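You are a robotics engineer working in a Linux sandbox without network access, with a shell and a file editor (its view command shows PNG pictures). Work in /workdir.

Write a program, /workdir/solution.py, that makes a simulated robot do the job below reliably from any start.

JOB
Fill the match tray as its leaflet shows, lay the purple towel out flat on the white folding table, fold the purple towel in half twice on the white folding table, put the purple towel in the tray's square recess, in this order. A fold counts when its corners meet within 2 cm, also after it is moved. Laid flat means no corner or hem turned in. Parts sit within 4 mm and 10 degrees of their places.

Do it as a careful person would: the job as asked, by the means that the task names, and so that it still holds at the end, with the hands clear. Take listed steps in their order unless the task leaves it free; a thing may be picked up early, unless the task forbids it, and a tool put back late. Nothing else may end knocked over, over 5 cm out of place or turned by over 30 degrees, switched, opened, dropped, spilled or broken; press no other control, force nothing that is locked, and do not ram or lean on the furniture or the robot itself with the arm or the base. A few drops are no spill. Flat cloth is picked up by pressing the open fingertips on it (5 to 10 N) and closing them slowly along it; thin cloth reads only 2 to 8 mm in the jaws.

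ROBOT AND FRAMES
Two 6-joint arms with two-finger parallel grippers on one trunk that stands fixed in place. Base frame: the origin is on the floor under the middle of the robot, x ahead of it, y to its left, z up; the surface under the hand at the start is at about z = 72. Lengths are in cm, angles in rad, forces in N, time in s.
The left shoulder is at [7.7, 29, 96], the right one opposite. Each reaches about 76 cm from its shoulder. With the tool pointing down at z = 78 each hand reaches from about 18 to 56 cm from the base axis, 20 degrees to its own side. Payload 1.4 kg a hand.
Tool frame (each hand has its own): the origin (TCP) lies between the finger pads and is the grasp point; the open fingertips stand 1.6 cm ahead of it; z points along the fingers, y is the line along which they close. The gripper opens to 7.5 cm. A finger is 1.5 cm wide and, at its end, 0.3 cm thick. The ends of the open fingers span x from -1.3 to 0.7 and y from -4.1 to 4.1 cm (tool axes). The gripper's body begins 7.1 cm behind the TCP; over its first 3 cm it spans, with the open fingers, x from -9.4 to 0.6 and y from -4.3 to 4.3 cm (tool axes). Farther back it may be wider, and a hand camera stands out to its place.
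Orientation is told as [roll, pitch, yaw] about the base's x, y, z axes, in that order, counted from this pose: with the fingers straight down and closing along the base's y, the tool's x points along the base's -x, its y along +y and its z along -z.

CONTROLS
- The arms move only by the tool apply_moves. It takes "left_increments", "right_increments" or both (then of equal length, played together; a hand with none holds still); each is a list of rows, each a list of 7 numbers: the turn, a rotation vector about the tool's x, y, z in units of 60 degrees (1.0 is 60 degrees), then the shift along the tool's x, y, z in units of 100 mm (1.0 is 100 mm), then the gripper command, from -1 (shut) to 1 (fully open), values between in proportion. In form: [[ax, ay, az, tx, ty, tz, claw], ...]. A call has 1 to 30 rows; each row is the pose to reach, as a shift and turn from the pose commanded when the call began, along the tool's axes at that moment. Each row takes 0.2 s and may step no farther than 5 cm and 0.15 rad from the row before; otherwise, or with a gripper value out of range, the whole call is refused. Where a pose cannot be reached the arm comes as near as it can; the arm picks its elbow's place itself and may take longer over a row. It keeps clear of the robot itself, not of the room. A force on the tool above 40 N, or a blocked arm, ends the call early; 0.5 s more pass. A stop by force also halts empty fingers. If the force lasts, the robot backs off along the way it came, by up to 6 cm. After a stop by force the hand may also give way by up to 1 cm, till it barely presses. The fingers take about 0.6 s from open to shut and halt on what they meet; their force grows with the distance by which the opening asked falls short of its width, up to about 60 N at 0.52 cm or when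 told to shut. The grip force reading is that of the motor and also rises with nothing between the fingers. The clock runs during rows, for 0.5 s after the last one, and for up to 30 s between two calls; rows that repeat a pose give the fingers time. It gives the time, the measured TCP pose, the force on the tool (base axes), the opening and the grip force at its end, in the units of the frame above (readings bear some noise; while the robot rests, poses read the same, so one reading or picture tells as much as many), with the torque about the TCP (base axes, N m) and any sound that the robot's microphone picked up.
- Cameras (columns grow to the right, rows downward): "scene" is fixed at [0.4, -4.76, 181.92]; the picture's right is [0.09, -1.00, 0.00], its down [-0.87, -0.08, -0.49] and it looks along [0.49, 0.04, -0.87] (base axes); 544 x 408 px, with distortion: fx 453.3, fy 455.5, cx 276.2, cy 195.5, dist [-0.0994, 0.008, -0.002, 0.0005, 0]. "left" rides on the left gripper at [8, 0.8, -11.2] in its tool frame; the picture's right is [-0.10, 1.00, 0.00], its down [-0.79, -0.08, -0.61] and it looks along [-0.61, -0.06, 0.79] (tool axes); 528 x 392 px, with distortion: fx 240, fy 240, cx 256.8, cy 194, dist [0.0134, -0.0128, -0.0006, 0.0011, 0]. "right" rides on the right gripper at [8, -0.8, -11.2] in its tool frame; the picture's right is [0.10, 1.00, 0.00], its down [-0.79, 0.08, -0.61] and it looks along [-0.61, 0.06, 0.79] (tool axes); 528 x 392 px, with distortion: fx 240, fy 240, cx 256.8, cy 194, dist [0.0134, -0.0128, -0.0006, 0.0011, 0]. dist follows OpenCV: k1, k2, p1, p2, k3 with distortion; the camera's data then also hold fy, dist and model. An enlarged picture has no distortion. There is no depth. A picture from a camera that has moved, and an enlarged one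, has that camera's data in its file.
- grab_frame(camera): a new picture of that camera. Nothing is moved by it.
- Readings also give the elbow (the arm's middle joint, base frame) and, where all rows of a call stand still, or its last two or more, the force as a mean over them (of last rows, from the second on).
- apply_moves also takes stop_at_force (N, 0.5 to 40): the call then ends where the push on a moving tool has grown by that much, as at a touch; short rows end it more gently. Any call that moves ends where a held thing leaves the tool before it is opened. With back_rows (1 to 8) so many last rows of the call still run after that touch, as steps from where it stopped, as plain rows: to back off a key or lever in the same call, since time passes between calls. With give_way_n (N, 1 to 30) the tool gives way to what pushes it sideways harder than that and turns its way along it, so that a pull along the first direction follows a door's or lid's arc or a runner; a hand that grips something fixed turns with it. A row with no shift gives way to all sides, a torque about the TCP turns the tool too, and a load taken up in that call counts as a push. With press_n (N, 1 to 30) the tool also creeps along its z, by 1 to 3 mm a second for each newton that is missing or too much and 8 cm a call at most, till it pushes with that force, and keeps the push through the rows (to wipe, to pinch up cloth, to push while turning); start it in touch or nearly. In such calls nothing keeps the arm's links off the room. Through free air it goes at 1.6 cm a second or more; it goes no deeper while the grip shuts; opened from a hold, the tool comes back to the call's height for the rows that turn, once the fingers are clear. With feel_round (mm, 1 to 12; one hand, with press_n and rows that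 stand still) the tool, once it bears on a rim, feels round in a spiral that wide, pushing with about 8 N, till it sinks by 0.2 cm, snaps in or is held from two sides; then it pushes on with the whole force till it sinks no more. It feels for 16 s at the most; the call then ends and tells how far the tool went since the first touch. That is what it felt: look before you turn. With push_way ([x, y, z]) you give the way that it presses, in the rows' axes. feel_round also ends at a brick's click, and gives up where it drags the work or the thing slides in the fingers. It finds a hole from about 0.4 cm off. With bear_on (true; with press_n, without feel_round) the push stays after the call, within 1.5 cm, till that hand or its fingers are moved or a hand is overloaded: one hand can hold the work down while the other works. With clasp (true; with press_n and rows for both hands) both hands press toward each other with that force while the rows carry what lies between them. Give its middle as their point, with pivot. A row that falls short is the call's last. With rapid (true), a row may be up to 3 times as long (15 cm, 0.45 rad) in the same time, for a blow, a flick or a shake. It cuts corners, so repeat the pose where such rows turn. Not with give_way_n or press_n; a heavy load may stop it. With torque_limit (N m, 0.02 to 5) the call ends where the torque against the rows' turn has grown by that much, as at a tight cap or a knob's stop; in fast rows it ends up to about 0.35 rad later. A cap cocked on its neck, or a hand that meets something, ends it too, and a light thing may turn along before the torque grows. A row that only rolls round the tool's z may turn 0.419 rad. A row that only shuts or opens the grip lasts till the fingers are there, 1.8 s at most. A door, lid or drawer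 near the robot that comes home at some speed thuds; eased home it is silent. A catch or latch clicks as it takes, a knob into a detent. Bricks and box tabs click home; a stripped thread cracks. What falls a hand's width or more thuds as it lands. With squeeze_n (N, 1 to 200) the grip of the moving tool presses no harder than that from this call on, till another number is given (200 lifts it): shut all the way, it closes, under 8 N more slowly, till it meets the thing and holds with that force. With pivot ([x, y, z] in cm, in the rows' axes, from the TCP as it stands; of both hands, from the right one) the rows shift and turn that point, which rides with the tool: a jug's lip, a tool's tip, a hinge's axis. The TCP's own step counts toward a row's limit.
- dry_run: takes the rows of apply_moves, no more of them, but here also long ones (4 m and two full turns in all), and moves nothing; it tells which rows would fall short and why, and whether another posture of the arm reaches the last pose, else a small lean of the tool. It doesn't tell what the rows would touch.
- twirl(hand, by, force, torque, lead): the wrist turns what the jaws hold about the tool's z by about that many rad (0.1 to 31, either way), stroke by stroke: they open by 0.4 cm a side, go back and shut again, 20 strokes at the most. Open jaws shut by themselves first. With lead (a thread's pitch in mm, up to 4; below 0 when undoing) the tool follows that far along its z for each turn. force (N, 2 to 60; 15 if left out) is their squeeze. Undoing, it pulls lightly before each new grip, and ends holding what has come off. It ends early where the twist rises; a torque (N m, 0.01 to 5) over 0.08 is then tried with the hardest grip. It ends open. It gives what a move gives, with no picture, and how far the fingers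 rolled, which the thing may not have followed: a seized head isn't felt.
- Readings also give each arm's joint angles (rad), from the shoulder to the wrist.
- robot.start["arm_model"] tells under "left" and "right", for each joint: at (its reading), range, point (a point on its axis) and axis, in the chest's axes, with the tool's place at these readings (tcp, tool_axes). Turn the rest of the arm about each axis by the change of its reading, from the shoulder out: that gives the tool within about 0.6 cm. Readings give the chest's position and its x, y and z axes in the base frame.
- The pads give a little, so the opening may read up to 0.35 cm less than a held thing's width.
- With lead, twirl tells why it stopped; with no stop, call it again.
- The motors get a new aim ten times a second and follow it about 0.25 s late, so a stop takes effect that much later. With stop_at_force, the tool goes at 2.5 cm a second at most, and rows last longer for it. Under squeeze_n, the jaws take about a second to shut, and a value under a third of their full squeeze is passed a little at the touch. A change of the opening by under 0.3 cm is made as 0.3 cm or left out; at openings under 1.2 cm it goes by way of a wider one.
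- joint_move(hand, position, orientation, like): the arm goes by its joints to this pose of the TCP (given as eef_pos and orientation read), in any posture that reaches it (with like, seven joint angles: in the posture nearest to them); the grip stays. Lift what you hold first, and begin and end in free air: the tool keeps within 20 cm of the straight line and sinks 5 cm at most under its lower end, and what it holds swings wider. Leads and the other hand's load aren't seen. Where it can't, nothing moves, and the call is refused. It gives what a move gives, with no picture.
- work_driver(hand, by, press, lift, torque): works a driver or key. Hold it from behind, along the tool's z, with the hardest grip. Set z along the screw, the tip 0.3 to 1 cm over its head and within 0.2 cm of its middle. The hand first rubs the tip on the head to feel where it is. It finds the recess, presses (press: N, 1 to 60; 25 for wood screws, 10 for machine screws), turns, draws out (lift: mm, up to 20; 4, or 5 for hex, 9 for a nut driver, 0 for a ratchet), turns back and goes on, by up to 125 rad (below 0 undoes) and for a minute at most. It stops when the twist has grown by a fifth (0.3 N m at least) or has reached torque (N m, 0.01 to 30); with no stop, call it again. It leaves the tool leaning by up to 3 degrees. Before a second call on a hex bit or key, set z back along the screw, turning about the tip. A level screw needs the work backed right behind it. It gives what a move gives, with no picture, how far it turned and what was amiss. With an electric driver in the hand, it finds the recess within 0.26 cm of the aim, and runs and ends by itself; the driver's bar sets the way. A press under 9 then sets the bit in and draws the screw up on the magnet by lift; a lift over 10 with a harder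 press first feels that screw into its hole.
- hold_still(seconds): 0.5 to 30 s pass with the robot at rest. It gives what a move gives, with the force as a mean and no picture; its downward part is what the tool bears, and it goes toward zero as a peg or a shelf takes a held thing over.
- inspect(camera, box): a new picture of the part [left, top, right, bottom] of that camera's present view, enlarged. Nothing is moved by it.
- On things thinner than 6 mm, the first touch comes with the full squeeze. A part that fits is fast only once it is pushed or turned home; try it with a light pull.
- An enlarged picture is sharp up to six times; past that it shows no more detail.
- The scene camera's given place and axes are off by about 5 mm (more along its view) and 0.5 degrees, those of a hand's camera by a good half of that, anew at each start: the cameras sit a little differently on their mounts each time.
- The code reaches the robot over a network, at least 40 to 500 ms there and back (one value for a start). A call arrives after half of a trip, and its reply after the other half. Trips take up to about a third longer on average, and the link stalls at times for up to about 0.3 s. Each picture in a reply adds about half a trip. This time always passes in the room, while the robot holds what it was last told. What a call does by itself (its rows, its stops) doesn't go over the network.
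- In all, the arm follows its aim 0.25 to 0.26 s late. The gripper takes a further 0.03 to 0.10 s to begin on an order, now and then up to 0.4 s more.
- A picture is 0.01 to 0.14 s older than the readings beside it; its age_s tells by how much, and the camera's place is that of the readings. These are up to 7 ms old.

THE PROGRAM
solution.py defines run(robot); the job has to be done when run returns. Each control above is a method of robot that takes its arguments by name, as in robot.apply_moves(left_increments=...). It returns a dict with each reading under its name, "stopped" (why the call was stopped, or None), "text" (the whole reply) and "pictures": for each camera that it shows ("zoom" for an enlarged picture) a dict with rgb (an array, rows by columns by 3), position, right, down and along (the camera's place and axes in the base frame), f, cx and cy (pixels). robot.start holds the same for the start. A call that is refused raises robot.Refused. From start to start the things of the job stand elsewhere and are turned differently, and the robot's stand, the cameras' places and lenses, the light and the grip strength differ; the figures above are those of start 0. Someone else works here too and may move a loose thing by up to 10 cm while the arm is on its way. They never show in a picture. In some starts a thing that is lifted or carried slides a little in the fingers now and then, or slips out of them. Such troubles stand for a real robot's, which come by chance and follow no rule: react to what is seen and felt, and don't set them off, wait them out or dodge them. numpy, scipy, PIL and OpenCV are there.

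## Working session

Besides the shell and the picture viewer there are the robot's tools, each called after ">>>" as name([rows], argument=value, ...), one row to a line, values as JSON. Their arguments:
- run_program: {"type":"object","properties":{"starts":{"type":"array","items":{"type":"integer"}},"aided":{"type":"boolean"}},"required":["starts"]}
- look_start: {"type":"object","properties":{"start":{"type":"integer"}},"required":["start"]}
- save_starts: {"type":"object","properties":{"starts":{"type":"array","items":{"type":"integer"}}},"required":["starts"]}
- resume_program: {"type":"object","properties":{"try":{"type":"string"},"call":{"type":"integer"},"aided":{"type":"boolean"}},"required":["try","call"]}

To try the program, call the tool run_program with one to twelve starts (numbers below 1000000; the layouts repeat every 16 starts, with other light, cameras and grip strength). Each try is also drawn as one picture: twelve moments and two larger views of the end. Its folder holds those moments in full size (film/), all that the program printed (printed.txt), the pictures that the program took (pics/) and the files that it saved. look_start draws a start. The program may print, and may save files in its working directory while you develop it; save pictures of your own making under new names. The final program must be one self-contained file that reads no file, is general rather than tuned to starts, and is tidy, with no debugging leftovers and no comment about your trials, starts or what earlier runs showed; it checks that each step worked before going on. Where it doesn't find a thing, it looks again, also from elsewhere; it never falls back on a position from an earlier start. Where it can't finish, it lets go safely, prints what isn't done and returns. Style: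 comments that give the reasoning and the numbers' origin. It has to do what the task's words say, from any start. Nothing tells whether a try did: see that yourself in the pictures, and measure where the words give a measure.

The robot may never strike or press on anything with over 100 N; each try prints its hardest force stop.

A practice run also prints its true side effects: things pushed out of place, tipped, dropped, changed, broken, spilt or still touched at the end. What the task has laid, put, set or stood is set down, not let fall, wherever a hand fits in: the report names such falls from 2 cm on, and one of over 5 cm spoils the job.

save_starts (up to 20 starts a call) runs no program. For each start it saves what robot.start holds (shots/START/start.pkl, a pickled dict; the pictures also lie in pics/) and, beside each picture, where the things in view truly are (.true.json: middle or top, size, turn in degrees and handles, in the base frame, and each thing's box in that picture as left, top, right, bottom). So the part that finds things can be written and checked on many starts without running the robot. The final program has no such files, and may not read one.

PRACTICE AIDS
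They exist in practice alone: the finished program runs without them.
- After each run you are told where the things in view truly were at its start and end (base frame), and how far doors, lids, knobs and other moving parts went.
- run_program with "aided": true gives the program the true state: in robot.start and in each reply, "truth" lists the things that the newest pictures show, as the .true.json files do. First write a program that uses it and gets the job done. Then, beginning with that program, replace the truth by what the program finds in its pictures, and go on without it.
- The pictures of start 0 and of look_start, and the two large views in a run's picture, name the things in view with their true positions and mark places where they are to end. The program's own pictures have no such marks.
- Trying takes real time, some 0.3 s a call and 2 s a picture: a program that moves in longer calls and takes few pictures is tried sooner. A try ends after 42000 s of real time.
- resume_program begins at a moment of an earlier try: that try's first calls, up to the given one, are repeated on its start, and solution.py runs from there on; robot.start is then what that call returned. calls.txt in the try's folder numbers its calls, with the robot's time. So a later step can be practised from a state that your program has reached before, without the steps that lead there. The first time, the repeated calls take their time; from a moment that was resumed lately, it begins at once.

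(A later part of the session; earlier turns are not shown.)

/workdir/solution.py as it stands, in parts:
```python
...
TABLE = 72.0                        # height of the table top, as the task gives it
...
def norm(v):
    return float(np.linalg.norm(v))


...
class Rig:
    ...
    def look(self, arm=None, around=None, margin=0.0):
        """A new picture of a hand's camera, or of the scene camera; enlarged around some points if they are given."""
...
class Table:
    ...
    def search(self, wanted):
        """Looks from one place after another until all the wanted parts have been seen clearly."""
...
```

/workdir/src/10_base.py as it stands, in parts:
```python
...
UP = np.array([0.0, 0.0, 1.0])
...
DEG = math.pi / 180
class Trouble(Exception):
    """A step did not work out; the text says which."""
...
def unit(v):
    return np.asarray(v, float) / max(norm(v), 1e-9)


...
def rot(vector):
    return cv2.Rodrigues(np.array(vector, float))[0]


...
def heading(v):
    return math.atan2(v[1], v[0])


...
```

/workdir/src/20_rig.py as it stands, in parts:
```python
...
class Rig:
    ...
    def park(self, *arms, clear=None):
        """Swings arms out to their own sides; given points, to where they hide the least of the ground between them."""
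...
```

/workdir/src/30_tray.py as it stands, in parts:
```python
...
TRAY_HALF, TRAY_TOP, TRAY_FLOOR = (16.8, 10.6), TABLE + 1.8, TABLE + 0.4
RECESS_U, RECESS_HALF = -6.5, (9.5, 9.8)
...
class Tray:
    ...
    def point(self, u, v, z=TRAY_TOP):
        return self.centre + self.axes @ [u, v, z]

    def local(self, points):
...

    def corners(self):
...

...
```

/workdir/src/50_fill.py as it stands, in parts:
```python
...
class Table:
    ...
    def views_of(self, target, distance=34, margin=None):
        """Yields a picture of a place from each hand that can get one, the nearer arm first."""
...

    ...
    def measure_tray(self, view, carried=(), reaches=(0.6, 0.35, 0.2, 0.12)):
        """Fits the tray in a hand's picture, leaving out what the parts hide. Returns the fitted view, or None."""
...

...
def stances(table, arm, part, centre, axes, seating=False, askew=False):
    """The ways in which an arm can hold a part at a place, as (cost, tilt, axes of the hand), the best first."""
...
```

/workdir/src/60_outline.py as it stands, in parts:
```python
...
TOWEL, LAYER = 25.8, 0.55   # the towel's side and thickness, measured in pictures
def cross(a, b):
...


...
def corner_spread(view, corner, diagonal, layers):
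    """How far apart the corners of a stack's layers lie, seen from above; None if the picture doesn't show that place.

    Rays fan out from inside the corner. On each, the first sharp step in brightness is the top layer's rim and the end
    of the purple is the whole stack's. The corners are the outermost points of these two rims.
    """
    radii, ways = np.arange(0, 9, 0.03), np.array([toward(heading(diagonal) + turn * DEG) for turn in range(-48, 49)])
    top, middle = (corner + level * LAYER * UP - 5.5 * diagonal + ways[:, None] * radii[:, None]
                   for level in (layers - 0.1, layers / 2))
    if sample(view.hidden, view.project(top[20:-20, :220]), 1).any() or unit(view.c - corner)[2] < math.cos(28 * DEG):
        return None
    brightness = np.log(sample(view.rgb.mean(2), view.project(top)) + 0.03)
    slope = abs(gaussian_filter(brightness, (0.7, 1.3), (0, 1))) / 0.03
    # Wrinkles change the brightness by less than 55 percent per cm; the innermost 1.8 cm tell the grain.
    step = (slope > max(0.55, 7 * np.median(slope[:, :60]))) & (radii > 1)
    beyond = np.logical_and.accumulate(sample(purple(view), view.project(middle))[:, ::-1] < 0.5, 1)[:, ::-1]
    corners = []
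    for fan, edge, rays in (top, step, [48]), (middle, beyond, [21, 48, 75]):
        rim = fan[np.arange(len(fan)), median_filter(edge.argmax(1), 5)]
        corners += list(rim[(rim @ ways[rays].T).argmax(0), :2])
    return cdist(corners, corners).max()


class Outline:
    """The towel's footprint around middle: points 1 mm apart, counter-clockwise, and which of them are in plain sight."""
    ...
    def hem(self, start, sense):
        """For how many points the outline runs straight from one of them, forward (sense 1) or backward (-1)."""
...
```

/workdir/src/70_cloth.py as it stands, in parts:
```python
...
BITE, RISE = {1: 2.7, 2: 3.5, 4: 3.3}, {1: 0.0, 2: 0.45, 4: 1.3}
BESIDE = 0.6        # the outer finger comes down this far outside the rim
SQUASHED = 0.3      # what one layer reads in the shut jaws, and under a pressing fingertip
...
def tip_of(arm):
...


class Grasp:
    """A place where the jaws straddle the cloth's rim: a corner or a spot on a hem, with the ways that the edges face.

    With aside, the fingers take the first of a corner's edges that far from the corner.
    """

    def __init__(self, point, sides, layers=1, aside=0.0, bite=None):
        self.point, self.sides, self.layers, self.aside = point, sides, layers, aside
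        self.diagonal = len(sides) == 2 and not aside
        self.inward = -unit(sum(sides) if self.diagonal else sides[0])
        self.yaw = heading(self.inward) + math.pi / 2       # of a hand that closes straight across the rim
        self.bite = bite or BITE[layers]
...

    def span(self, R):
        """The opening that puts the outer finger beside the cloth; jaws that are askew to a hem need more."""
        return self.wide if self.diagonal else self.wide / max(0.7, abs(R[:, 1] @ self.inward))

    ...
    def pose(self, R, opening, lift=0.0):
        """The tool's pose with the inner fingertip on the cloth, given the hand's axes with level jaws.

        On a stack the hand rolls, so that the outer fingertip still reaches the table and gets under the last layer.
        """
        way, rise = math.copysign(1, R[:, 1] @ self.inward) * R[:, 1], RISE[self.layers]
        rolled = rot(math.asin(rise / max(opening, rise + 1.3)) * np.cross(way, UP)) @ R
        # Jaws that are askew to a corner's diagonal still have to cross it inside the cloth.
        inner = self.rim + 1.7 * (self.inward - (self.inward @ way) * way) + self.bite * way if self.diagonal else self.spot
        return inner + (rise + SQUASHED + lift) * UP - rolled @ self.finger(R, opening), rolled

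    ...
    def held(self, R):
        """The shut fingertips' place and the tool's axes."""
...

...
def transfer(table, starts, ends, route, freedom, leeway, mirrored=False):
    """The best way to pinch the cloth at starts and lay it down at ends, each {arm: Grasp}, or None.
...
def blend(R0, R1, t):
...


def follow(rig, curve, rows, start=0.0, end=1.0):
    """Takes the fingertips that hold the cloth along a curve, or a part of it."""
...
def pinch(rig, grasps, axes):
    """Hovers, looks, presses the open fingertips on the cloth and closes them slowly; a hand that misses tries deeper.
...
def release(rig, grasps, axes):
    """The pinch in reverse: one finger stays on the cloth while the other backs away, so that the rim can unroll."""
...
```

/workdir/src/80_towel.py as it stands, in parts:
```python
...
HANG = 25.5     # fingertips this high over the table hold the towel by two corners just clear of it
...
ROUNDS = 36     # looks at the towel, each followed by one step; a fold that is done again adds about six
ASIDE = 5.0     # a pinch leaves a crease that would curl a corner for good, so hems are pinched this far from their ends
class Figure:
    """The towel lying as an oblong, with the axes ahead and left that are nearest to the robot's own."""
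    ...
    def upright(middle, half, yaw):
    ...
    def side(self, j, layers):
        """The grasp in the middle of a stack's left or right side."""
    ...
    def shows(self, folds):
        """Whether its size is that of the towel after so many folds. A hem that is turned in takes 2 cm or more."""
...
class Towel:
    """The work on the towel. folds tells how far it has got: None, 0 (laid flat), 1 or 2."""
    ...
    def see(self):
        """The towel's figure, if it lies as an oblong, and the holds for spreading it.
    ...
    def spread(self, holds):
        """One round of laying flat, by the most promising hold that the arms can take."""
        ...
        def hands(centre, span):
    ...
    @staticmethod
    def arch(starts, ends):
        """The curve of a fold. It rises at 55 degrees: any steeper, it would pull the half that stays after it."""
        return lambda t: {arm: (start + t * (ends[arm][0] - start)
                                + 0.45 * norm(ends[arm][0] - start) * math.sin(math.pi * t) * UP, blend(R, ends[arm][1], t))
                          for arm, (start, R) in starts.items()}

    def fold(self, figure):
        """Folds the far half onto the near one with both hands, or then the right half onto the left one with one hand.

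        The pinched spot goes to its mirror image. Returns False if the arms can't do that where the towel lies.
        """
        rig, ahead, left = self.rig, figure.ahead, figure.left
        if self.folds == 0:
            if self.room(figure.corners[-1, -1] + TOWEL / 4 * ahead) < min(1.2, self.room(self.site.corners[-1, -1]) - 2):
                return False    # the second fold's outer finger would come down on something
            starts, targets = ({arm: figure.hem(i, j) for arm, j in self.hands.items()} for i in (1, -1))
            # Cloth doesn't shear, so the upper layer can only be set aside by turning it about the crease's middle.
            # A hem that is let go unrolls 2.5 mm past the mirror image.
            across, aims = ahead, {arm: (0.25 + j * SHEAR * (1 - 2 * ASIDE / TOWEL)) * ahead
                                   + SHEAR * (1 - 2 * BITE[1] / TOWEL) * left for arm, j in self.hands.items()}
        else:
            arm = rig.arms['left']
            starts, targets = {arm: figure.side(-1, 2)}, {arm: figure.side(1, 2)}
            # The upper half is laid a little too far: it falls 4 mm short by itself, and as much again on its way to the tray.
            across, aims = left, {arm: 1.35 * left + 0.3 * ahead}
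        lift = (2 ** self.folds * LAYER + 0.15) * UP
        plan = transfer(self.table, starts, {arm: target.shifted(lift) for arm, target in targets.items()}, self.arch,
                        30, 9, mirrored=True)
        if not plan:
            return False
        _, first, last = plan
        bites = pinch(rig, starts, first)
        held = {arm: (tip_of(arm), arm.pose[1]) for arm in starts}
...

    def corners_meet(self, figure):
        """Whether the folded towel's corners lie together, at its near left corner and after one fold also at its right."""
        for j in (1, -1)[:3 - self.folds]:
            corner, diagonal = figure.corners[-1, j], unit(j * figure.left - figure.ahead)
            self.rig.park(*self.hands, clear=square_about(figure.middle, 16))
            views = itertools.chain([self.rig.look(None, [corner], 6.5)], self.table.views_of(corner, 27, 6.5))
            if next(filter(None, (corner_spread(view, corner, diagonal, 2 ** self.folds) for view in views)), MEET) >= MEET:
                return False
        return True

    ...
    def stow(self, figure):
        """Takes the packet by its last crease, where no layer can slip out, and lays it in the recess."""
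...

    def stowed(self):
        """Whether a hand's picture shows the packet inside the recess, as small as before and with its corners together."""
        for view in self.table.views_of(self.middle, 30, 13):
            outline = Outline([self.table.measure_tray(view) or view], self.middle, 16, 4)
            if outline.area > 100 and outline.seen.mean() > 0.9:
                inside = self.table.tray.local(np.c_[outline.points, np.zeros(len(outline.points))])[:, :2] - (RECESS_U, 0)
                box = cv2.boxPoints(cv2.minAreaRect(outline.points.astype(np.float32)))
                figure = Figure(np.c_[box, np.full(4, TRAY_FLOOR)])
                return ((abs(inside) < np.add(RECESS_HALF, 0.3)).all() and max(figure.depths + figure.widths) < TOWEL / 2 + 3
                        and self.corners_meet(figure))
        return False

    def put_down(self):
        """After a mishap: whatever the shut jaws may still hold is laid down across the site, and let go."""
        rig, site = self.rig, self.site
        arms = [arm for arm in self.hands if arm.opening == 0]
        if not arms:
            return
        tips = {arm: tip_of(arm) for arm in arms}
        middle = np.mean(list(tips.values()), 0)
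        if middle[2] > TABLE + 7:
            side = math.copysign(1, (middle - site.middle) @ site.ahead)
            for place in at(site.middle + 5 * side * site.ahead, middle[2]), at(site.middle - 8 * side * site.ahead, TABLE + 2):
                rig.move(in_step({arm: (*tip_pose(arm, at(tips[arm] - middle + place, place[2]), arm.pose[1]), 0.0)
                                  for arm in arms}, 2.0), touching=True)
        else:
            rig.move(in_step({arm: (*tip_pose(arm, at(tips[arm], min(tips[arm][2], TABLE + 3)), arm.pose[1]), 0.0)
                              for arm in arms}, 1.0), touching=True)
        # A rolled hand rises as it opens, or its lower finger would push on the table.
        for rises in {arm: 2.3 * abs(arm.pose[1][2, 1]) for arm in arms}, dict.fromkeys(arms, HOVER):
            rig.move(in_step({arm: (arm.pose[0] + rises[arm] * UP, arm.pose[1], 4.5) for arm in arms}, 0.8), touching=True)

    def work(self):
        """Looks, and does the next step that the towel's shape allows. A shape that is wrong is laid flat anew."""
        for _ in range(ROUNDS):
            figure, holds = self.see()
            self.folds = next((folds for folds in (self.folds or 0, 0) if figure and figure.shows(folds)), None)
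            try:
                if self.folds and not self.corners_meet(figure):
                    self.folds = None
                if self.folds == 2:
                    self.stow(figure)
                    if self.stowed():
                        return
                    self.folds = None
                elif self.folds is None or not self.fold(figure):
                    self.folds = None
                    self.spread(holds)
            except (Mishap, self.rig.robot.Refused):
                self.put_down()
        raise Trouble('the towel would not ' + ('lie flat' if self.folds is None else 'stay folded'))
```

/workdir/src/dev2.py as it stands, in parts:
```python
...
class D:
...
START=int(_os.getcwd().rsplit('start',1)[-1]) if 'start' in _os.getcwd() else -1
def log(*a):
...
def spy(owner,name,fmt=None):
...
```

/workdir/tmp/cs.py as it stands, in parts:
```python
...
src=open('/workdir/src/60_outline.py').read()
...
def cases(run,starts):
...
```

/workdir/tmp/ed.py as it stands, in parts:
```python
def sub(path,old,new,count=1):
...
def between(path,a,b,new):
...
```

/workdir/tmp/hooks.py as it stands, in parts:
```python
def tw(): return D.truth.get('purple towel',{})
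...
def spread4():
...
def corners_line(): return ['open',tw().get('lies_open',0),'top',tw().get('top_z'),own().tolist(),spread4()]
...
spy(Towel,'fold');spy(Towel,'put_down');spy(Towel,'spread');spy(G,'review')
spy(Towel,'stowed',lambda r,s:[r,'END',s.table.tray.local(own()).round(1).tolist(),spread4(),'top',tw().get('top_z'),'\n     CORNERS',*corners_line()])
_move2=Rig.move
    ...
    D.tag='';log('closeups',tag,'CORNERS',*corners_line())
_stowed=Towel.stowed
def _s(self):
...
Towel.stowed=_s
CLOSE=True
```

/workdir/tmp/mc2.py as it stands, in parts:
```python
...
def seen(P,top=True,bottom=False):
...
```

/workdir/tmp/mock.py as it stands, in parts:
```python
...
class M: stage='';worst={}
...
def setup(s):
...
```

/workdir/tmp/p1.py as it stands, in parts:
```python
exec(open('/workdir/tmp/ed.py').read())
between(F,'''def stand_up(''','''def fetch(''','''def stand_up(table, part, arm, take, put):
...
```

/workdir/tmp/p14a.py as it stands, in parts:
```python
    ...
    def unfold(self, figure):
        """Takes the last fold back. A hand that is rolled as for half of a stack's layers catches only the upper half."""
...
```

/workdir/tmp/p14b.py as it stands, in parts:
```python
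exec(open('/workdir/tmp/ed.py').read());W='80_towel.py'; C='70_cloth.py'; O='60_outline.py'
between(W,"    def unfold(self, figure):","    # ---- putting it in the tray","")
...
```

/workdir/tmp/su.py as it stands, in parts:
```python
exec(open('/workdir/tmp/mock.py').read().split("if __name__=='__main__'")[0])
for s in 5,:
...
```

```bash
cd /workdir && cat tmp/cs.py; cat tmp/lib.py | head -40; for s in 129 136 139; do grep -n "adjust\|find_site" runs/043_start$s/dev.txt | cut -c1-60; tail -1 runs/043_start$s/dev.txt | cut -c1-30; grep -o "^\[ *[0-9.]* *[0-9]*" runs/043_start$s/dev.txt | awk 'NR%60==0' | tr '\n' ' '; echo; done
```

```text
exec(open('/workdir/tmp/lib.py').read())
import re,inspect
src=open('/workdir/src/60_outline.py').read()
a=src.index('def corner_spread');b=src.index('class Outline')
exec(src[a:b].replace('def corner_spread','def cs').replace('return cdist(corners, corners).max()','return np.array(corners)'))
def cases(run,starts):
    for s in starts:
        L=open(rundir(run,s)+'/dev.txt').read().split('\n')
        for l in L:
            m=re.search(r'p(\d+)\]    corner_spread (\d) ([\d.]+) true',l)
            if not m: continue
            v=load(run,s,int(m[1])-1);k=int(m[2]);t=v.truth['purple towel'];o=np.array(t['own_corners'])
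            z=72.4 if o[:,2].min()>72.6 and k==4 else 72.
            aim=v.on_plane(np.array(v.rgb.shape[1::-1])/2,z)
            oo=o[np.argsort(np.linalg.norm((o-aim)[:,:2],axis=1))[:k]];oo=oo[np.argsort(-oo[:,2])]
            d=unit((oo.mean(0)-t['centre'])*[1,1,0])
            if k==2:
                e=unit((o.mean(0)-t['centre'])*[1,1,0]);d=unit(e+unit((oo.mean(0)-o.mean(0))*[1,1,0]))
            yield s,v,k,oo,aim,d,float(m[3])
if __name__=='__main__':
  ims=[]
  for s,v,k,oo,aim,d,meas in cases(43,(128,129,131,132,133,135,136,137,138,139,140)):
    c=cs(v,aim,d,k)
    if c is None: continue
    ang=math.acos(unit(v.c-aim)[2])/DEG;ways=[toward(heading(d)+t*DEG)[:2] for t in(-27,0,27)]
    vis=np.r_[oo[:1,:2],[oo[(oo[:,:2]@w).argmax(),:2] for w in ways]]
    off=(c-vis)
    print(s,v.n,v.cam[:5].ljust(5),k,'ang %2.0f'%ang,'meas %.2f/%.2f vis %.2f true %.2f'%(meas,cdist(c,c).max(),cdist(vis,vis).max(),cdist(oo[:,:2],oo[:,:2]).max()),'top z %.1f'%(oo[0,2]-aim[2]),'top-outer err',off[0]-off[1:].mean(0),'view',((v.c-aim)/(v.c-aim)[2])[:2])
    if k==4:
        im=show(v,label=f'{s}/{v.n} {cdist(c,c).max():.2f} {cdist(oo[:,:2],oo[:,:2]).max():.2f}');dots(im,v.project(oo),(0,255,0),3)
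        dots(im,v.project(np.c_[c[:1],[aim[2]+(k-.1)*LAYER]]),(0,0,255),3);dots(im,v.project(np.c_[c[1:],[aim[2]+k/2*LAYER]*3]),(255,0,0),3);ims.append(im)
  sheet(ims,5)
import glob,pickle,json,time,sys
for f in sorted(glob.glob('/workdir/src/[1-8]0_*.py')): exec(compile(open(f).read(),f,'exec'))
np.set_printoptions(precision=2,suppress=True,linewidth=190)
def truth(s): return {t['name']:t for t in json.load(open(f'/workdir/shots/{s}/pics/000_scene.true.json'))['things']}
class Fake:
    def __init__(s,start): s.start=start
def rig_of(s): return Rig(Fake(pickle.load(open(f'/workdir/shots/{s}/start.pkl','rb'))))
def u8(v): return np.clip(v.rgb[:,:,::-1]*220,0,255).astype('u1').copy()
def sheet(ims,n,w=None,out='/workdir/tmp/a.png'):
    w=w or min(544,1632//n);h=w*3//4
    ims=[cv2.resize(i,(w,h),interpolation=cv2.INTER_AREA) for i in ims]
    while len(ims)%n: ims.append(ims[0]*0)
    cv2.imwrite(out,np.vstack([np.hstack(ims[i:i+n]) for i in range(0,len(ims),n)]))
NAMES={'white ball':'white match ball','red ball':'red match ball','yellow ball':'yellow match ball','blue chalk':'blue match chalk','green chalk':'green match chalk','timer':'sand shot timer','pick':'capped tip pick','shaper':'round tip shaper'}
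def rundir(r,s): return '/workdir/runs/%03d_start%d'%(r,s)
def load(r,s,n):
    d=pickle.load(open(rundir(r,s)+'/v/%03d.pkl'%n,'rb'));v=View.__new__(View);v.__dict__=d
    v.rgb=cv2.imdecode(d['png'],1).astype('f4')/d['white'];v.hidden=cv2.imdecode(d['hid'],0)
    v.smooth=cv2.GaussianBlur(v.rgb,(0,0),.7);v.hsv=cv2.cvtColor(v.smooth,cv2.COLOR_RGB2HSV);v.n=n
    return v
def views(r,s): return (load(r,s,n) for n in range(len(glob.glob(rundir(r,s)+'/v/*.pkl'))))
def show(v,hid=False,label=None):
    im=u8(v)
    if hid: cv2.drawContours(im,cv2.findContours(v.hidden,cv2.RETR_LIST,cv2.CHAIN_APPROX_SIMPLE)[0],-1,(255,255,0),1)
    cv2.putText(im,label or f'{v.n} {v.tag}',(4,22),0,.8,(0,255,255),2);return im
def dots(im,px,col=(0,255,0),r=1):
    for p in np.reshape(px,(-1,2)):
        if np.isfinite(p).all() and abs(p).max()<5000: cv2.circle(im,(int(round(p[0])),int(round(p[1]))),r,col,-1)
    return im
10:[  41.9  142 p11] adjust tray [ 39.52 -35.     0.  ] 0.50
95:[ 298.9 1034 p52] find_site [40.  9. 72.] 0.0
[ 515.9 2099 p92] FINAL CORNER
[ 178.0  629 [ 360.8 1261 [ 460.8 1801 
10:[  43.1  145 p11] adjust tray [ 34.54 -35.08   0.  ] 0.12
99:[ 288.0 1021 p54] find_site [40.  9. 72.] 0.0
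[ 635.6 2656 p106] FINAL CORNE
[ 169.6  608 [ 352.5 1268 [ 480.0 1880 [ 632.0 2646 
10:[  46.5  153 p11] adjust tray [ 34.48 -19.95   0.  ] 0.00
101:[ 331.1 1122 p54] find_site [41. 23. 72.] -8.0
[1071.8 5452 p156] FINAL CORNE
[ 195.7  644 [ 385.6 1323 [ 515.0 1901 [ 616.4 2572 [ 742.0 3405 [ 884.1 4181 [ 987.3 4897 
```

```bash
cd /workdir && cat > tmp/cs2.py <<'E'
exec(open('/workdir/tmp/cs.py').read().split("if __name__")[0])
C=list(cases(43,(128,129,131,132,133,135,136,137,138,139,140)))
for top,mid in (('(layers-0.1)','layers/2'),('(layers+0.5)','layers/2'),('(layers+0.5)','(layers/2-0.4)'),('(layers+0.9)','(layers/2-0.4)'),('(layers+0.9)','(layers/2)'),('(layers+0.5)','(layers/2-0.8)'),('(layers+1.3)','(layers/2)')):
    exec(src[a:b].replace('def corner_spread','def cs').replace('(layers - 0.1, layers / 2)','(%s,%s)'%(top,mid)))
    R={2:[],4:[]}
    for s,v,k,oo,aim,d,meas in C:
        r=cs(v,aim,d,k)
        if r is not None: R[k].append((r-cdist(oo[:,:2],oo[:,:2]).max()))
    print(top,mid,*['| %d: n %d mean %.2f sd %.2f min %.2f max %.2f'%(k,len(x),np.mean(x),np.std(x),min(x),max(x)) for k,x in R.items()])
    print('    ',np.array(R[4]))
E
timeout 100 python tmp/cs2.py
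```

```text
(layers-0.1) layers/2 | 2: n 25 mean 0.26 sd 0.13 min -0.05 max 0.56 | 4: n 19 mean -0.04 sd 0.42 min -0.77 max 0.79
     [-0.71 -0.77 -0.52 -0.18 -0.39 -0.15 -0.2   0.35 -0.15 -0.1  -0.24 -0.25  0.56  0.79 -0.03  0.11  0.71  0.21  0.2 ]
(layers+0.5) layers/2 | 2: n 25 mean 0.24 sd 0.12 min -0.02 max 0.56 | 4: n 19 mean -0.06 sd 0.42 min -0.87 max 0.71
     [-0.71 -0.87 -0.43 -0.18 -0.36 -0.1  -0.23  0.35 -0.08 -0.12 -0.35 -0.27  0.56  0.7  -0.01  0.09  0.71  0.14  0.11]
(layers+0.5) (layers/2-0.4) | 2: n 25 mean 0.24 sd 0.12 min 0.03 max 0.56 | 4: n 19 mean -0.05 sd 0.40 min -0.85 max 0.71
     [-0.66 -0.85 -0.36 -0.13 -0.33 -0.05 -0.32  0.32 -0.04 -0.14 -0.38 -0.27  0.56  0.65 -0.03  0.13  0.71  0.13  0.11]
(layers+0.9) (layers/2-0.4) | 2: n 25 mean 0.22 sd 0.13 min -0.02 max 0.56 | 4: n 19 mean -0.04 sd 0.39 min -0.88 max 0.71
     [-0.54 -0.88 -0.   -0.13 -0.26  0.01 -0.4   0.32 -0.   -0.22 -0.47 -0.23  0.56  0.56 -0.06  0.12  0.71  0.1   0.11]
(layers+0.9) (layers/2) | 2: n 25 mean 0.22 sd 0.12 min 0.02 max 0.56 | 4: n 19 mean -0.05 sd 0.40 min -0.90 max 0.71
     [-0.61 -0.9  -0.08 -0.18 -0.3  -0.05 -0.31  0.35 -0.06 -0.2  -0.44 -0.23  0.56  0.61 -0.04  0.08  0.71  0.08  0.11]
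(layers+0.5) (layers/2-0.8) | 2: n 25 mean 0.24 sd 0.13 min 0.02 max 0.48 | 4: n 19 mean -0.06 sd 0.40 min -0.88 max 0.66
     [-0.6  -0.88 -0.3  -0.2  -0.32 -0.01 -0.35  0.31 -0.01 -0.17 -0.44 -0.25  0.55  0.6  -0.06  0.11  0.66  0.11  0.17]
(layers+1.3) (layers/2) | 2: n 25 mean 0.21 sd 0.13 min -0.03 max 0.56 | 4: n 19 mean -0.07 sd 0.40 min -0.92 max 0.71
     [-0.56 -0.92 -0.23 -0.18 -0.27 -0.05 -0.33  0.35  0.01 -0.22 -0.55 -0.25  0.56  0.52 -0.06  0.08  0.71  0.04  0.11]
```

```bash
cd /workdir && cp -r src src_bak_ctx17 && cat > tmp/x1.py <<'E'
exec(open('/workdir/tmp/ed.py').read())
W='80_towel.py'; C='70_cloth.py'; O='60_outline.py'
sub(O,"for level in (layers - 0.1, layers / 2))","for level in (layers + 0.5, layers / 2 - 0.4))     # the top corner stands a little proud")
sub(C,"BESIDE = 0.6 ","""# To take only the upper half of a stack, the outer finger stands this much higher than the inner, which squashes it.
PEEL = {2: 0.6, 4: 0.2}
BESIDE = 0.6 """)
between(C,"    With aside, the fingers take the first","    def span(self, R):",'''    With aside, the fingers take the first of a corner's edges that far from the corner. With peel, they take only the
    upper half of the layers, and reach farther in, as its rim may lie inside the one that shows.
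    """

    def __init__(self, point, sides, layers=1, aside=0.0, peel=False):
        self.point, self.sides, self.layers, self.aside = point, sides, layers, aside
        self.diagonal = len(sides) == 2 and not aside
        self.inward = -unit(sum(sides) if self.diagonal else sides[0])
        self.yaw = heading(self.inward) + math.pi / 2       # of a hand that closes straight across the rim
        self.rim = point - aside * sides[-1]
        taken = layers // 2 if peel else layers
        self.bite, self.shut = BITE[taken] + 0.5 * peel, taken * SQUASHED
        # How much higher the inner fingertip stands than on one layer, and than the outer one.
        self.rise, self.roll = (RISE[layers] * 0.6, -PEEL[layers]) if peel else (RISE[layers], RISE[layers])

    @property
    def wide(self):
        return self.bite + BESIDE

    @property
    def spot(self):
        """Where the inner finger presses."""
        return self.rim + self.bite * self.inward

    def shifted(self, step, deeper=0.0):
        other = copy.copy(self)
        other.point, other.rim, other.bite = self.point + step, self.rim + step, self.bite + deeper
        return other

''')
sub(C,"""        way, rise = math.copysign(1, R[:, 1] @ self.inward) * R[:, 1], RISE[self.layers]
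        rolled = rot(math.asin(rise / max(opening, rise + 1.3)) * np.cross(way, UP)) @ R
""","""        way = math.copysign(1, R[:, 1] @ self.inward) * R[:, 1]
        rolled = rot(math.asin(self.roll / max(opening, abs(self.roll) + 1.3)) * np.cross(way, UP)) @ R
""")
sub(C,"return inner + (rise + SQUASHED + lift)","return inner + (self.rise + SQUASHED + lift)")
sub(W,"""            # The upper half is laid a little too far: it falls 4 mm short by itself, and as much again on its way to the tray.
            across, aims = left, {arm: 1.35 * left + 0.3 * ahead}""","""            # The upper half is laid a little too far, as it falls 4 mm short by itself and slides back on its way to the tray.
            across, aims = left, {arm: 0.9 * left + 0.4 * ahead}""")
sub(W,"    def corners_meet(self, figure):",'''    def unfold(self, figure, stowed=False):
        """Takes the last fold back, and returns whether the arms could. From the tray the packet is drawn out onto the site."""
        rig, ahead, left, site = self.rig, figure.ahead, figure.left, self.site
        past = TOWEL / 2 + 0.5      # a little more than the half's length pulls the crease out
        if self.folds == 1:
            choices = [{arm: (Grasp(figure.corners[-1, j], [-ahead, j * left], 2, ASIDE, peel=True),
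                              figure.hem(1, j).shifted(past * ahead)) for arm, j in self.hands.items()}]
        else:
            start = Grasp(figure.corners[-1, 1], [left, -ahead], 4, TOWEL / 4, peel=True)
            end = (Grasp(site.corners[-1, 1], [site.left, -site.ahead], 2, TOWEL / 4) if stowed else
                   figure.side(-1, 2).shifted(-past * left))
            choices = [{arm: (start, end)} for arm in self.hands]
        for choice in choices:
            starts, ends = ({arm: pair[k] for arm, pair in choice.items()} for k in (0, 1))
            plan = transfer(self.table, starts, ends, self.arch, 30, 30, mirrored=not stowed)
            if plan:
                _, first, last = plan
                pinch(rig, starts, first)
                curve = self.arch({arm: (tip_of(arm), arm.pose[1]) for arm in starts},
                                  {arm: end.held(last[arm]) for arm, end in ends.items()})
                follow(rig, curve, 4, 0.0, 0.1)
                follow(rig, curve, 24, 0.1)
                release(rig, ends, last)
                self.folds, self.middle = self.folds - 1, site.middle
                return True
        return False

    def corners_meet(self, figure):''')
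between(W,"    def stowed(self):","    def put_down(self):",'''    def see_packet(self):
        """The packet's figure in a hand's picture of the recess, and whether it lies inside; (None, False) if it isn't there."""
        for view in self.table.views_of(self.middle, 30, 13):
            outline = Outline([self.table.measure_tray(view) or view], self.middle, 16, 4)
            if outline.area > 100 and outline.seen.mean() > 0.9:
                inside = self.table.tray.local(np.c_[outline.points, np.zeros(len(outline.points))])[:, :2] - (RECESS_U, 0)
                box = cv2.boxPoints(cv2.minAreaRect(outline.points.astype(np.float32)))
                figure = Figure(np.c_[box, np.full(4, TRAY_FLOOR)])
                if max(figure.depths + figure.widths) < TOWEL / 2 + 3.5:
                    return figure, (abs(inside) < np.add(RECESS_HALF, 0.3)).all()
                break
        return None, False

''')
between(W,"    def work(self):",None,'''    def step(self):
        """Looks, and does the next step that the towel's shape allows; returns whether it now lies in the recess as asked.

        A fold whose corners are apart is taken back. Any other wrong shape is laid flat anew.
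        """
        figure, holds = self.see()
        self.folds = next((folds for folds in (self.folds or 0, 0) if figure and figure.shows(folds)), None)
        if self.folds and not self.corners_meet(figure):
            went_on = self.unfold(figure)
        elif self.folds == 2:
            self.stow(figure)
            packet, inside = self.see_packet()
            if inside and self.corners_meet(packet):
                return True
            if not (packet and self.unfold(packet, stowed=True)):
                self.folds = None
            return False
        else:
            went_on = self.folds is not None and self.fold(figure)
        if not went_on:
            self.folds = None
            self.spread(holds)
        return False

    def work(self):
        for _ in range(ROUNDS):
            try:
                if self.step():
                    return
            except (Mishap, self.rig.robot.Refused):
                self.put_down()
        raise Trouble('the towel would not ' + ('lie flat' if self.folds is None else 'stay folded'))
''')
E
python tmp/x1.py && grep -n "Grasp(" src/[1-9]0_*.py | grep -v "class " | cut -c1-170; tail -12 tmp/mock.py
```

```text
src/80_towel.py:33:        return Grasp(self.corners[i, j], [i * self.ahead, j * self.left][:edges], 1, aside)
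src/80_towel.py:37:        return Grasp(self.corners[-1, j], [j * self.left, -self.ahead], layers, np.mean(self.depths) / 2)
src/80_towel.py:118:            return run >= 55 and Grasp(corner, [sense * np.cross(along, UP), -along], 1, np.interp(run, (140, 200), (3, ASIDE)))
src/80_towel.py:120:        corners = {i: Grasp(place, sides) for i, (_, place, sides) in tips.items()}
src/80_towel.py:138:                    options += [(likeness * run / 380, [first, Grasp(spot, first.sides[:1])]),
src/80_towel.py:302:            choices = [{arm: (Grasp(figure.corners[-1, j], [-ahead, j * left], 2, ASIDE, peel=True),
src/80_towel.py:305:            start = Grasp(figure.corners[-1, 1], [left, -ahead], 4, TOWEL / 4, peel=True)
src/80_towel.py:306:            end = (Grasp(site.corners[-1, 1], [site.left, -site.ahead], 2, TOWEL / 4) if stowed else
src/80_towel.py:367:        start = Grasp(figure.corners[-1, -1], [-figure.left, -figure.ahead], 4, 3.5)
src/80_towel.py:372:            end = Grasp(tray.point(RECESS_U + shift, 0.8, TRAY_FLOOR + 0.9) + turn @ (start.point - figure.middle),
    t0=time.time();tw=setup(s);rig=tw.rig;S=tw.site;tray=tw.table.tray;out=[]
    if noise: S=Figure.upright(S.middle+np.r_[rs.randn(2)*noise,0],TOWEL/2,heading(S.ahead)+rs.randn()*3*DEG*noise)
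    try:
        for i in 1,-1:
            M.stage='spread%d'%i;tw.middle=S.middle;tw.spread([(1,0,[S.hem(i,1),S.hem(i,-1)])]);rig.park(*tw.hands)
        M.stage='fold1';tw.folds=0;out.append(tw.fold(S))
        c=S.corners;mid={j:(c[1,j]+c[-1,j])/2 for j in(1,-1)};H=Figure(np.array([c[-1,-1],mid[-1],mid[1],c[-1,1]]))
        out.append([obl(tw.table,k) for k in (c[-1,1],c[-1,-1],tray.point(RECESS_U-6.5,6.5,TRAY_FLOOR))])
        rig.park(*tw.hands);M.stage='fold2';tw.folds=1;out.append(tw.fold(H))
        Q=Figure(np.array([c[-1,1],mid[1],S.middle,(c[-1,-1]+c[-1,1])/2]));rig.park(*tw.hands);M.stage='stow';tw.stow(Q)
    except (Trouble,Mishap) as e: out.append(repr(e))
    print(s,'tray',tray.centre[:2],round(tray.yaw/DEG),'site',S.middle[:2],round(heading(S.ahead)/DEG),out,'%.0fs'%(time.time()-t0),M.info[-1:], np.round(M.worst.get('stow',[]),2))
```

```bash
cd /workdir && cat > tmp/x2.py <<'E'
exec(open('/workdir/tmp/ed.py').read())
W='80_towel.py'; C='70_cloth.py'; O='60_outline.py'
sub(W,"def unfold(self, figure, stowed=False):","def unfold(self, figure, folds, stowed=False):")
sub(W,"""        if self.folds == 1:
            choices""","""        if folds == 1:
            choices""")
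sub(W,"self.folds, self.middle = self.folds - 1, site.middle","self.folds, self.middle = folds - 1, site.middle")
sub(W,"went_on = self.unfold(figure)","went_on = self.unfold(figure, self.folds)")
sub(W,"""            if not (packet and self.unfold(packet, stowed=True)):
                self.folds = None
            return False
""","""            self.folds = None
            if packet:
                self.unfold(packet, 2, stowed=True)
            return False
""")
E
python tmp/x2.py; cat > tmp/mock2.py <<'E'
exec(open('/workdir/tmp/mock.py').read().split("if __name__")[0])
for s in eval(sys.argv[1]):
    t0=time.time();tw=setup(s);rig=tw.rig;S=tw.site;tray=tw.table.tray;out=[]
    c=S.corners;mid={j:(c[1,j]+c[-1,j])/2 for j in(1,-1)};H=Figure(np.array([c[-1,-1],mid[-1],mid[1],c[-1,1]]))
    Q=Figure(np.array([c[-1,1],mid[1],S.middle,(c[-1,-1]+c[-1,1])/2]));P=Figure.upright(tray.point(RECESS_U,0,TRAY_FLOOR),6.6,tray.yaw)
    for M.stage,a in ('u1',(H,1)),('u2',(Q,2)),('u3',(P,2,True)):
        try: rig.park(*tw.hands);out.append(tw.unfold(*a))
        except (Trouble,Mishap) as e: out.append(repr(e))
    print(s,S.middle[:2],out,'%.0fs'%(time.time()-t0),*M.info,[np.round(M.worst.get(k,[]),1).tolist() for k in('u1','u2','u3')],flush=True)
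E
(timeout 200 python tmp/mock2.py "[0,1,3,4,5,6,7]" > tmp/o1 2>&1 &  timeout 200 python tmp/mock2.py "range(8,16)" > tmp/o2 2>&1; wait); cat tmp/o1 tmp/o2
```

```text
0 [41. 15.] [True, True, True] 3s u1 [(-98,18),(82,31)] >[(-98,18),(82,31)] u2 [(-8,10)] >[(-8,10)] u3 [(30,25)] >[(42,41)] [[0.4, 7.3, 3.4], [0.2, 3.7, 3.8], [0.4, 1.4, 9.0]]
1 [40.  9.] [True, True, True] 2s u1 [(-90,18),(90,31)] >[(-90,18),(90,31)] u2 [(0,10)] >[(0,10)] u3 [(30,18)] >[(40,25)] [[0.4, 7.9, 3.7], [0.4, 4.6, 4.7], [0.4, 2.5, 9.0]]
3 [41. 25.] [True, True, False] 2s u1 [(-98,10),(82,36)] >[(-98,10),(62,41)] u2 [(-8,10)] >[(-8,10)] [[0.3, 6.2, 3.7], [0.2, 3.7, 4.8], [0.4, 4.9, 9.0]]
4 [41. 15.] [True, True, True] 2s u1 [(-98,18),(82,31)] >[(-98,18),(82,31)] u2 [(-8,10)] >[(-8,10)] u3 [(30,25)] >[(42,41)] [[0.4, 7.3, 3.4], [0.2, 3.7, 3.8], [0.4, 1.4, 9.0]]
5 [40. 10.] [True, True, False] 2s u1 [(-90,18),(90,31)] >[(-90,18),(90,31)] u2 [(0,10)] >[(0,10)] [[0.4, 7.9, 3.7], [0.4, 4.6, 4.7], [0.4, 5.6, 9.0]]
6 [41. 15.] [True, True, True] 2s u1 [(-98,18),(82,31)] >[(-98,18),(82,31)] u2 [(-8,10)] >[(-8,10)] u3 [(30,25)] >[(42,41)] [[0.4, 7.3, 3.4], [0.2, 3.7, 3.8], [0.4, 1.4, 9.0]]
7 [40. 10.] [True, True, False] 2s u1 [(-90,18),(90,31)] >[(-90,18),(90,31)] u2 [(0,10)] >[(0,10)] [[0.4, 7.9, 3.7], [0.4, 4.6, 4.7], [0.4, 5.6, 9.0]]
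8 [40. 10.] [True, True, False] 3s u1 [(-90,18),(90,31)] >[(-90,18),(90,31)] u2 [(0,10)] >[(0,10)] [[0.4, 7.9, 3.7], [0.4, 4.6, 4.7], [0.4, 5.6, 9.0]]
9 [43. 17.] [True, True, False] 3s u1 [(-106,18),(74,31)] >[(-106,18),(74,31)] u2 [(-16,10)] >[(-16,10)] [[0.1, 7.5, 3.7], [0.1, 4.2, 3.8], [0.4, 5.4, 9.0]]
10 [41. 14.] [True, True, True] 2s u1 [(-98,18),(82,31)] >[(-98,18),(82,31)] u2 [(-8,10)] >[(-8,10)] u3 [(30,25)] >[(42,41)] [[0.4, 7.3, 3.4], [0.2, 3.7, 3.8], [0.4, 1.4, 9.0]]
11 [41. 24.] [True, True, False] 2s u1 [(-98,18),(82,31)] >[(-98,18),(72,41)] u2 [(-8,10)] >[(-8,10)] [[0.2, 6.3, 3.4], [0.2, 3.7, 6.5], [0.4, 4.9, 9.0]]
12 [40.  6.] [True, True, True] 2s u1 [(-90,25),(90,25)] >[(-90,25),(90,25)] u2 [(0,10)] >[(0,10)] u3 [(30,-7)] >[(40,18)] [[0.4, 7.9, 3.7], [0.3, 4.6, 4.2], [0.3, 1.7, 9.0]]
13 [41. 15.] [True, True, True] 2s u1 [(-98,18),(82,31)] >[(-98,18),(82,31)] u2 [(-8,10)] >[(-8,10)] u3 [(30,25)] >[(42,41)] [[0.4, 7.3, 3.4], [0.2, 3.7, 3.8], [0.4, 1.4, 9.0]]
14 [41. 15.] [True, True, True] 2s u1 [(-98,18),(82,31)] >[(-98,18),(82,31)] u2 [(-8,10)] >[(-8,10)] u3 [(30,25)] >[(42,41)] [[0.4, 7.3, 3.4], [0.2, 3.7, 3.8], [0.4, 1.4, 9.0]]
15 [40.  8.] [True, True, True] 2s u1 [(-90,18),(90,31)] >[(-90,18),(90,31)] u2 [(0,10)] >[(0,10)] u3 [(30,18)] >[(40,25)] [[0.4, 7.9, 3.7], [0.4, 4.6, 4.7], [0.4, 2.5, 9.0]]
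```

```bash
cd /workdir && cat > tmp/mock3.py <<'E'
exec(open('/workdir/tmp/mock.py').read().split("if __name__")[0])
for s in eval(sys.argv[1]):
    tw=setup(s);rig=tw.rig;S=tw.site;tray=tw.table.tray;out=[]
    P=Figure.upright(tray.point(RECESS_U,0,TRAY_FLOOR),6.6,tray.yaw)
    for arm in tw.hands:
      for aside in 6.5,9.5:
        start=Grasp(P.corners[-1,1],[P.left,-P.ahead],4,aside,peel=True);end=Grasp(S.corners[-1,1],[S.left,-S.ahead],2,aside)
        st=sorted(start.stances(tw.table,arm,50));en=list(end.stances(tw.table,arm,80))
        out.append((arm.side[0],aside,len(st),[x[1:3] for x in st[:2]],len(en),[bool(transfer(tw.table,{arm:start},{arm:end},tw.arch,f,l)) for f,l in((30,30),(40,50),(50,60))]))
    print(s,P.middle[:2],round(tray.yaw/DEG),*out,sep='\n   ',flush=True)
E
timeout 200 python tmp/mock3.py "[3,5,7,9,11,12]"
```

```text
3
   [ 28.  -19.9]
   0
   ('l', 6.5, 4, [(230, 25), (230, 31)], 189, [False, False, True])
   ('l', 9.5, 8, [(180, -15), (320, 18)], 189, [False, True, True])
   ('r', 6.5, 6, [(0, -7), (50, 2)], 0, [False, False, False])
   ('r', 9.5, 30, [(0, 10), (10, 10)], 0, [False, False, False])
5
   [ 28.  -34.9]
   0
   ('l', 6.5, 0, [], 162, [False, False, False])
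   ('l', 9.5, 0, [], 186, [False, False, False])
   ('r', 6.5, 3, [(0, -7), (50, 2)], 21, [False, True, True])
   ('r', 9.5, 22, [(0, 10), (10, 10)], 21, [True, True, True])
7
   [ 28.  -34.9]
   0
   ('l', 6.5, 0, [], 162, [False, False, False])
   ('l', 9.5, 0, [], 186, [False, False, False])
   ('r', 6.5, 3, [(0, -7), (50, 2)], 21, [False, True, True])
   ('r', 9.5, 22, [(0, 10), (10, 10)], 21, [True, True, True])
9
   [ 33.  -29.9]
   0
   ('l', 6.5, 2, [(310, 41), (320, 41)], 187, [False, True, True])
   ('l', 9.5, 1, [(310, 41)], 188, [False, False, True])
   ('r', 6.5, 53, [(0, 10), (0, 2)], 0, [False, False, False])
   ('r', 9.5, 71, [(0, 10), (0, 18)], 0, [False, False, False])
11
   [ 28.  -19.9]
   0
   ('l', 6.5, 4, [(230, 25), (230, 31)], 188, [False, False, True])
   ('l', 9.5, 8, [(180, -15), (320, 18)], 189, [False, True, True])
   ('r', 6.5, 6, [(0, -7), (50, 2)], 0, [False, False, False])
   ('r', 9.5, 30, [(0, 10), (10, 10)], 0, [False, False, False])
12
   [ 28.  -39.9]
   0
   ('l', 6.5, 0, [], 165, [False, False, False])
   ('l', 9.5, 0, [], 186, [False, False, False])
   ('r', 6.5, 3, [(0, -7), (50, 2)], 31, [True, True, True])
   ('r', 9.5, 27, [(0, 10), (10, 10)], 34, [True, True, True])
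```

```bash
cd /workdir && cat > tmp/x3.py <<'E'
exec(open('/workdir/tmp/ed.py').read())
W='80_towel.py'; C='70_cloth.py'; O='60_outline.py'
between(W,"    def unfold(self","    def corners_meet",'''    def unfold(self, figure, folds, stowed=False):
        """Takes the last of so many folds back, and returns whether the arms could.

        The upper half is turned over its crease; from the recess it is drawn out as far onto the site as an arm reaches.
        """
        rig, ahead, left, site = self.rig, figure.ahead, figure.left, self.site
        past = TOWEL / 2 + 0.5      # a little more than the half's length pulls the crease out
        if folds == 1:
            choices = [{arm: (Grasp(figure.corners[-1, j], [-ahead, j * left], 2, ASIDE, peel=True),
                              figure.hem(1, j).shifted(past * ahead)) for arm, j in self.hands.items()}]
        else:
            goals = ([(site.corners[-1, 1] - short * site.left, [site.left, -site.ahead]) for short in (0, 5, 10, 15)]
                     if stowed else [(figure.corners[-1, -1] - past * left, [-left, -ahead])])
            choices = [{arm: (Grasp(figure.corners[-1, 1], [left, -ahead], 4, aside, peel=True), Grasp(*goal, 2, aside))}
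                       for goal in goals for aside in (TOWEL / 4, TOWEL / 4 + 3) for arm in self.hands]
        for choice in choices:
            starts, ends = ({arm: pair[k] for arm, pair in choice.items()} for k in (0, 1))
            plan = transfer(self.table, starts, ends, self.arch, 30, 50 if stowed else 30, mirrored=not stowed)
            if plan:
                _, first, last = plan
                pinch(rig, starts, first)
                curve = self.arch({arm: (tip_of(arm), arm.pose[1]) for arm in starts},
                                  {arm: end.held(last[arm]) for arm, end in ends.items()})
                follow(rig, curve, 4, 0.0, 0.08)
                follow(rig, curve, 36 if stowed else 22, 0.08)
                release(rig, ends, last)
                self.folds, self.middle = folds - 1, site.middle
                return True
        return False

''')
between(W,"    def arch(starts, ends):","    def fold(self",'''    def arch(starts, ends):
        """The curve of a fold. It rises at 55 degrees: any steeper, it would pull the half that stays after it."""
        height = min(HANG - 4, 0.45 * max(norm(ends[arm][0] - start) for arm, (start, _) in starts.items()))
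        return lambda t: {arm: (start + t * (ends[arm][0] - start) + height * math.sin(math.pi * t) * UP,
                                blend(R, ends[arm][1], t)) for arm, (start, R) in starts.items()}

''')
sub(W,"""        else:
            went_on = self.folds is not None and self.fold(figure)
""","""        elif self.folds is not None:
            went_on = self.fold(figure)
        else:
            # A doubled towel would be pinched by both layers, and stay doubled.
            went_on = figure and figure.shows(1) and self.unfold(figure, 1)
""")
E
python tmp/x3.py; sed -n '/def step/,/def work/p' src/80_towel.py; timeout 200 python tmp/mock2.py "[3,5,9,11,12]"|cut -c1-200
cat > tmp/e10.py <<'E'

CLOTH_ONLY=(4,5,12,20,21,28,36,37,44,52,53,60)
K=CLOTH_ONLY.index(START) if START in CLOTH_ONLY else 0
PEEL={2:(0.35,0.6,0.85,0.6)[K//3],4:(0.0,0.4,0.2,0.2)[K//3]}
def fill_tray(table): table.search(table.parts)
def review(table): return True
FORCE={1:[K%2==0],2:[True],3:[True]}
_cm=Towel.corners_meet
def _cm2(self,figure):
    k=3 if figure.middle[2]>TABLE+0.2 else self.folds
    r=_cm(self,figure)
    if FORCE[k] and FORCE[k].pop(): log('FORCED',k,r);return False
    return r
Towel.corners_meet=_cm2
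spy(Towel,'unfold',lambda r,s,f,n,stowed=False:[r,n,stowed,PEEL])
_see9=Towel.see
def _s9(self):
    r=_see9(self)
    if D.time>430 or _tm.time()-D.t0>2000: raise Trouble('dev cap')
    return r
Towel.see=_s9
D.hard=520;D.real=2500
_run=run
def run(robot):
    try: _run(robot)
    except Exception as e:
        log(_tb.format_exc()); print('error',repr(e))
    D.rig.look();log('FINAL CORNERS',*corners_line());print(spread4())
E
python - <<'E'
s=open('/workdir/tmp/hooks.py').read()
s=s.replace("""spy(Towel,'stowed',lambda r,s:[r,'END'""","""spy(Towel,'see_packet',lambda r,s:[r[1],'END'""")
a=s.index('_stowed=Towel.stowed');b=s.index('CLOSE=True')
s=s[:a]+s[b:]
open('/workdir/tmp/hooks.py','w').write(s)
E
cat build.sh; ./build.sh src/[1-9]0_*.py src/dev2.py tmp/hooks.py tmp/e10.py; cd /tmp && python -c "exec(open('/workdir/solution.py').read());print('ok')"
```

```text
    def step(self):
        """Looks, and does the next step that the towel's shape allows; returns whether it now lies in the recess as asked.

        A fold whose corners are apart is taken back. Any other wrong shape is laid flat anew.
        """
        figure, holds = self.see()
        self.folds = next((folds for folds in (self.folds or 0, 0) if figure and figure.shows(folds)), None)
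        if self.folds and not self.corners_meet(figure):
            went_on = self.unfold(figure, self.folds)
        elif self.folds == 2:
            self.stow(figure)
            packet, inside = self.see_packet()
            if inside and self.corners_meet(packet):
                return True
            self.folds = None
            if packet:
                self.unfold(packet, 2, stowed=True)
            return False
        elif self.folds is not None:
            went_on = self.fold(figure)
        else:
            # A doubled towel would be pinched by both layers, and stay doubled.
            went_on = figure and figure.shows(1) and self.unfold(figure, 1)
        if not went_on:
            self.folds = None
            self.spread(holds)
        return False

    def work(self):
3 [41. 25.] [True, True, True] 3s u1 [(-98,10),(82,36)] >[(-98,10),(62,41)] u2 [(-8,10)] >[(-8,10)] u3 [(30,10)] >[(52,41)] [[0.3, 6.2, 3.7], [0.2, 3.7, 4.8], [0.4, 2.1, 9.0]]
5 [40. 10.] [True, True, True] 3s u1 [(-90,18),(90,31)] >[(-90,18),(90,31)] u2 [(0,10)] >[(0,10)] u3 [(30,-7)] >[(50,25)] [[0.4, 7.9, 3.7], [0.4, 4.6, 4.7], [0.4, 1.7, 9.0]]
9 [43. 17.] [True, True, True] 2s u1 [(-106,18),(74,31)] >[(-106,18),(74,31)] u2 [(-16,10)] >[(-16,10)] u3 [(30,18)] >[(44,41)] [[0.1, 7.5, 3.7], [0.1, 4.2, 3.8], [0.4, 2.5, 9.0]]
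11 [41. 24.] [True, True, True] 3s u1 [(-98,18),(82,31)] >[(-98,18),(72,41)] u2 [(-8,10)] >[(-8,10)] u3 [(30,10)] >[(42,41)] [[0.2, 6.3, 3.4], [0.2, 3.7, 6.5], [0.4, 2.1, 9.0]]
12 [40.  6.] [True, True, True] 2s u1 [(-90,25),(90,25)] >[(-90,25),(90,25)] u2 [(0,10)] >[(0,10)] u3 [(0,-7)] >[(30,25)] [[0.4, 7.9, 3.7], [0.3, 4.6, 4.2], [0.3, 1.5, 9.0]]
#!/bin/bash
# usage: build.sh files...
cat "$@" > /workdir/solution.py
ok
```

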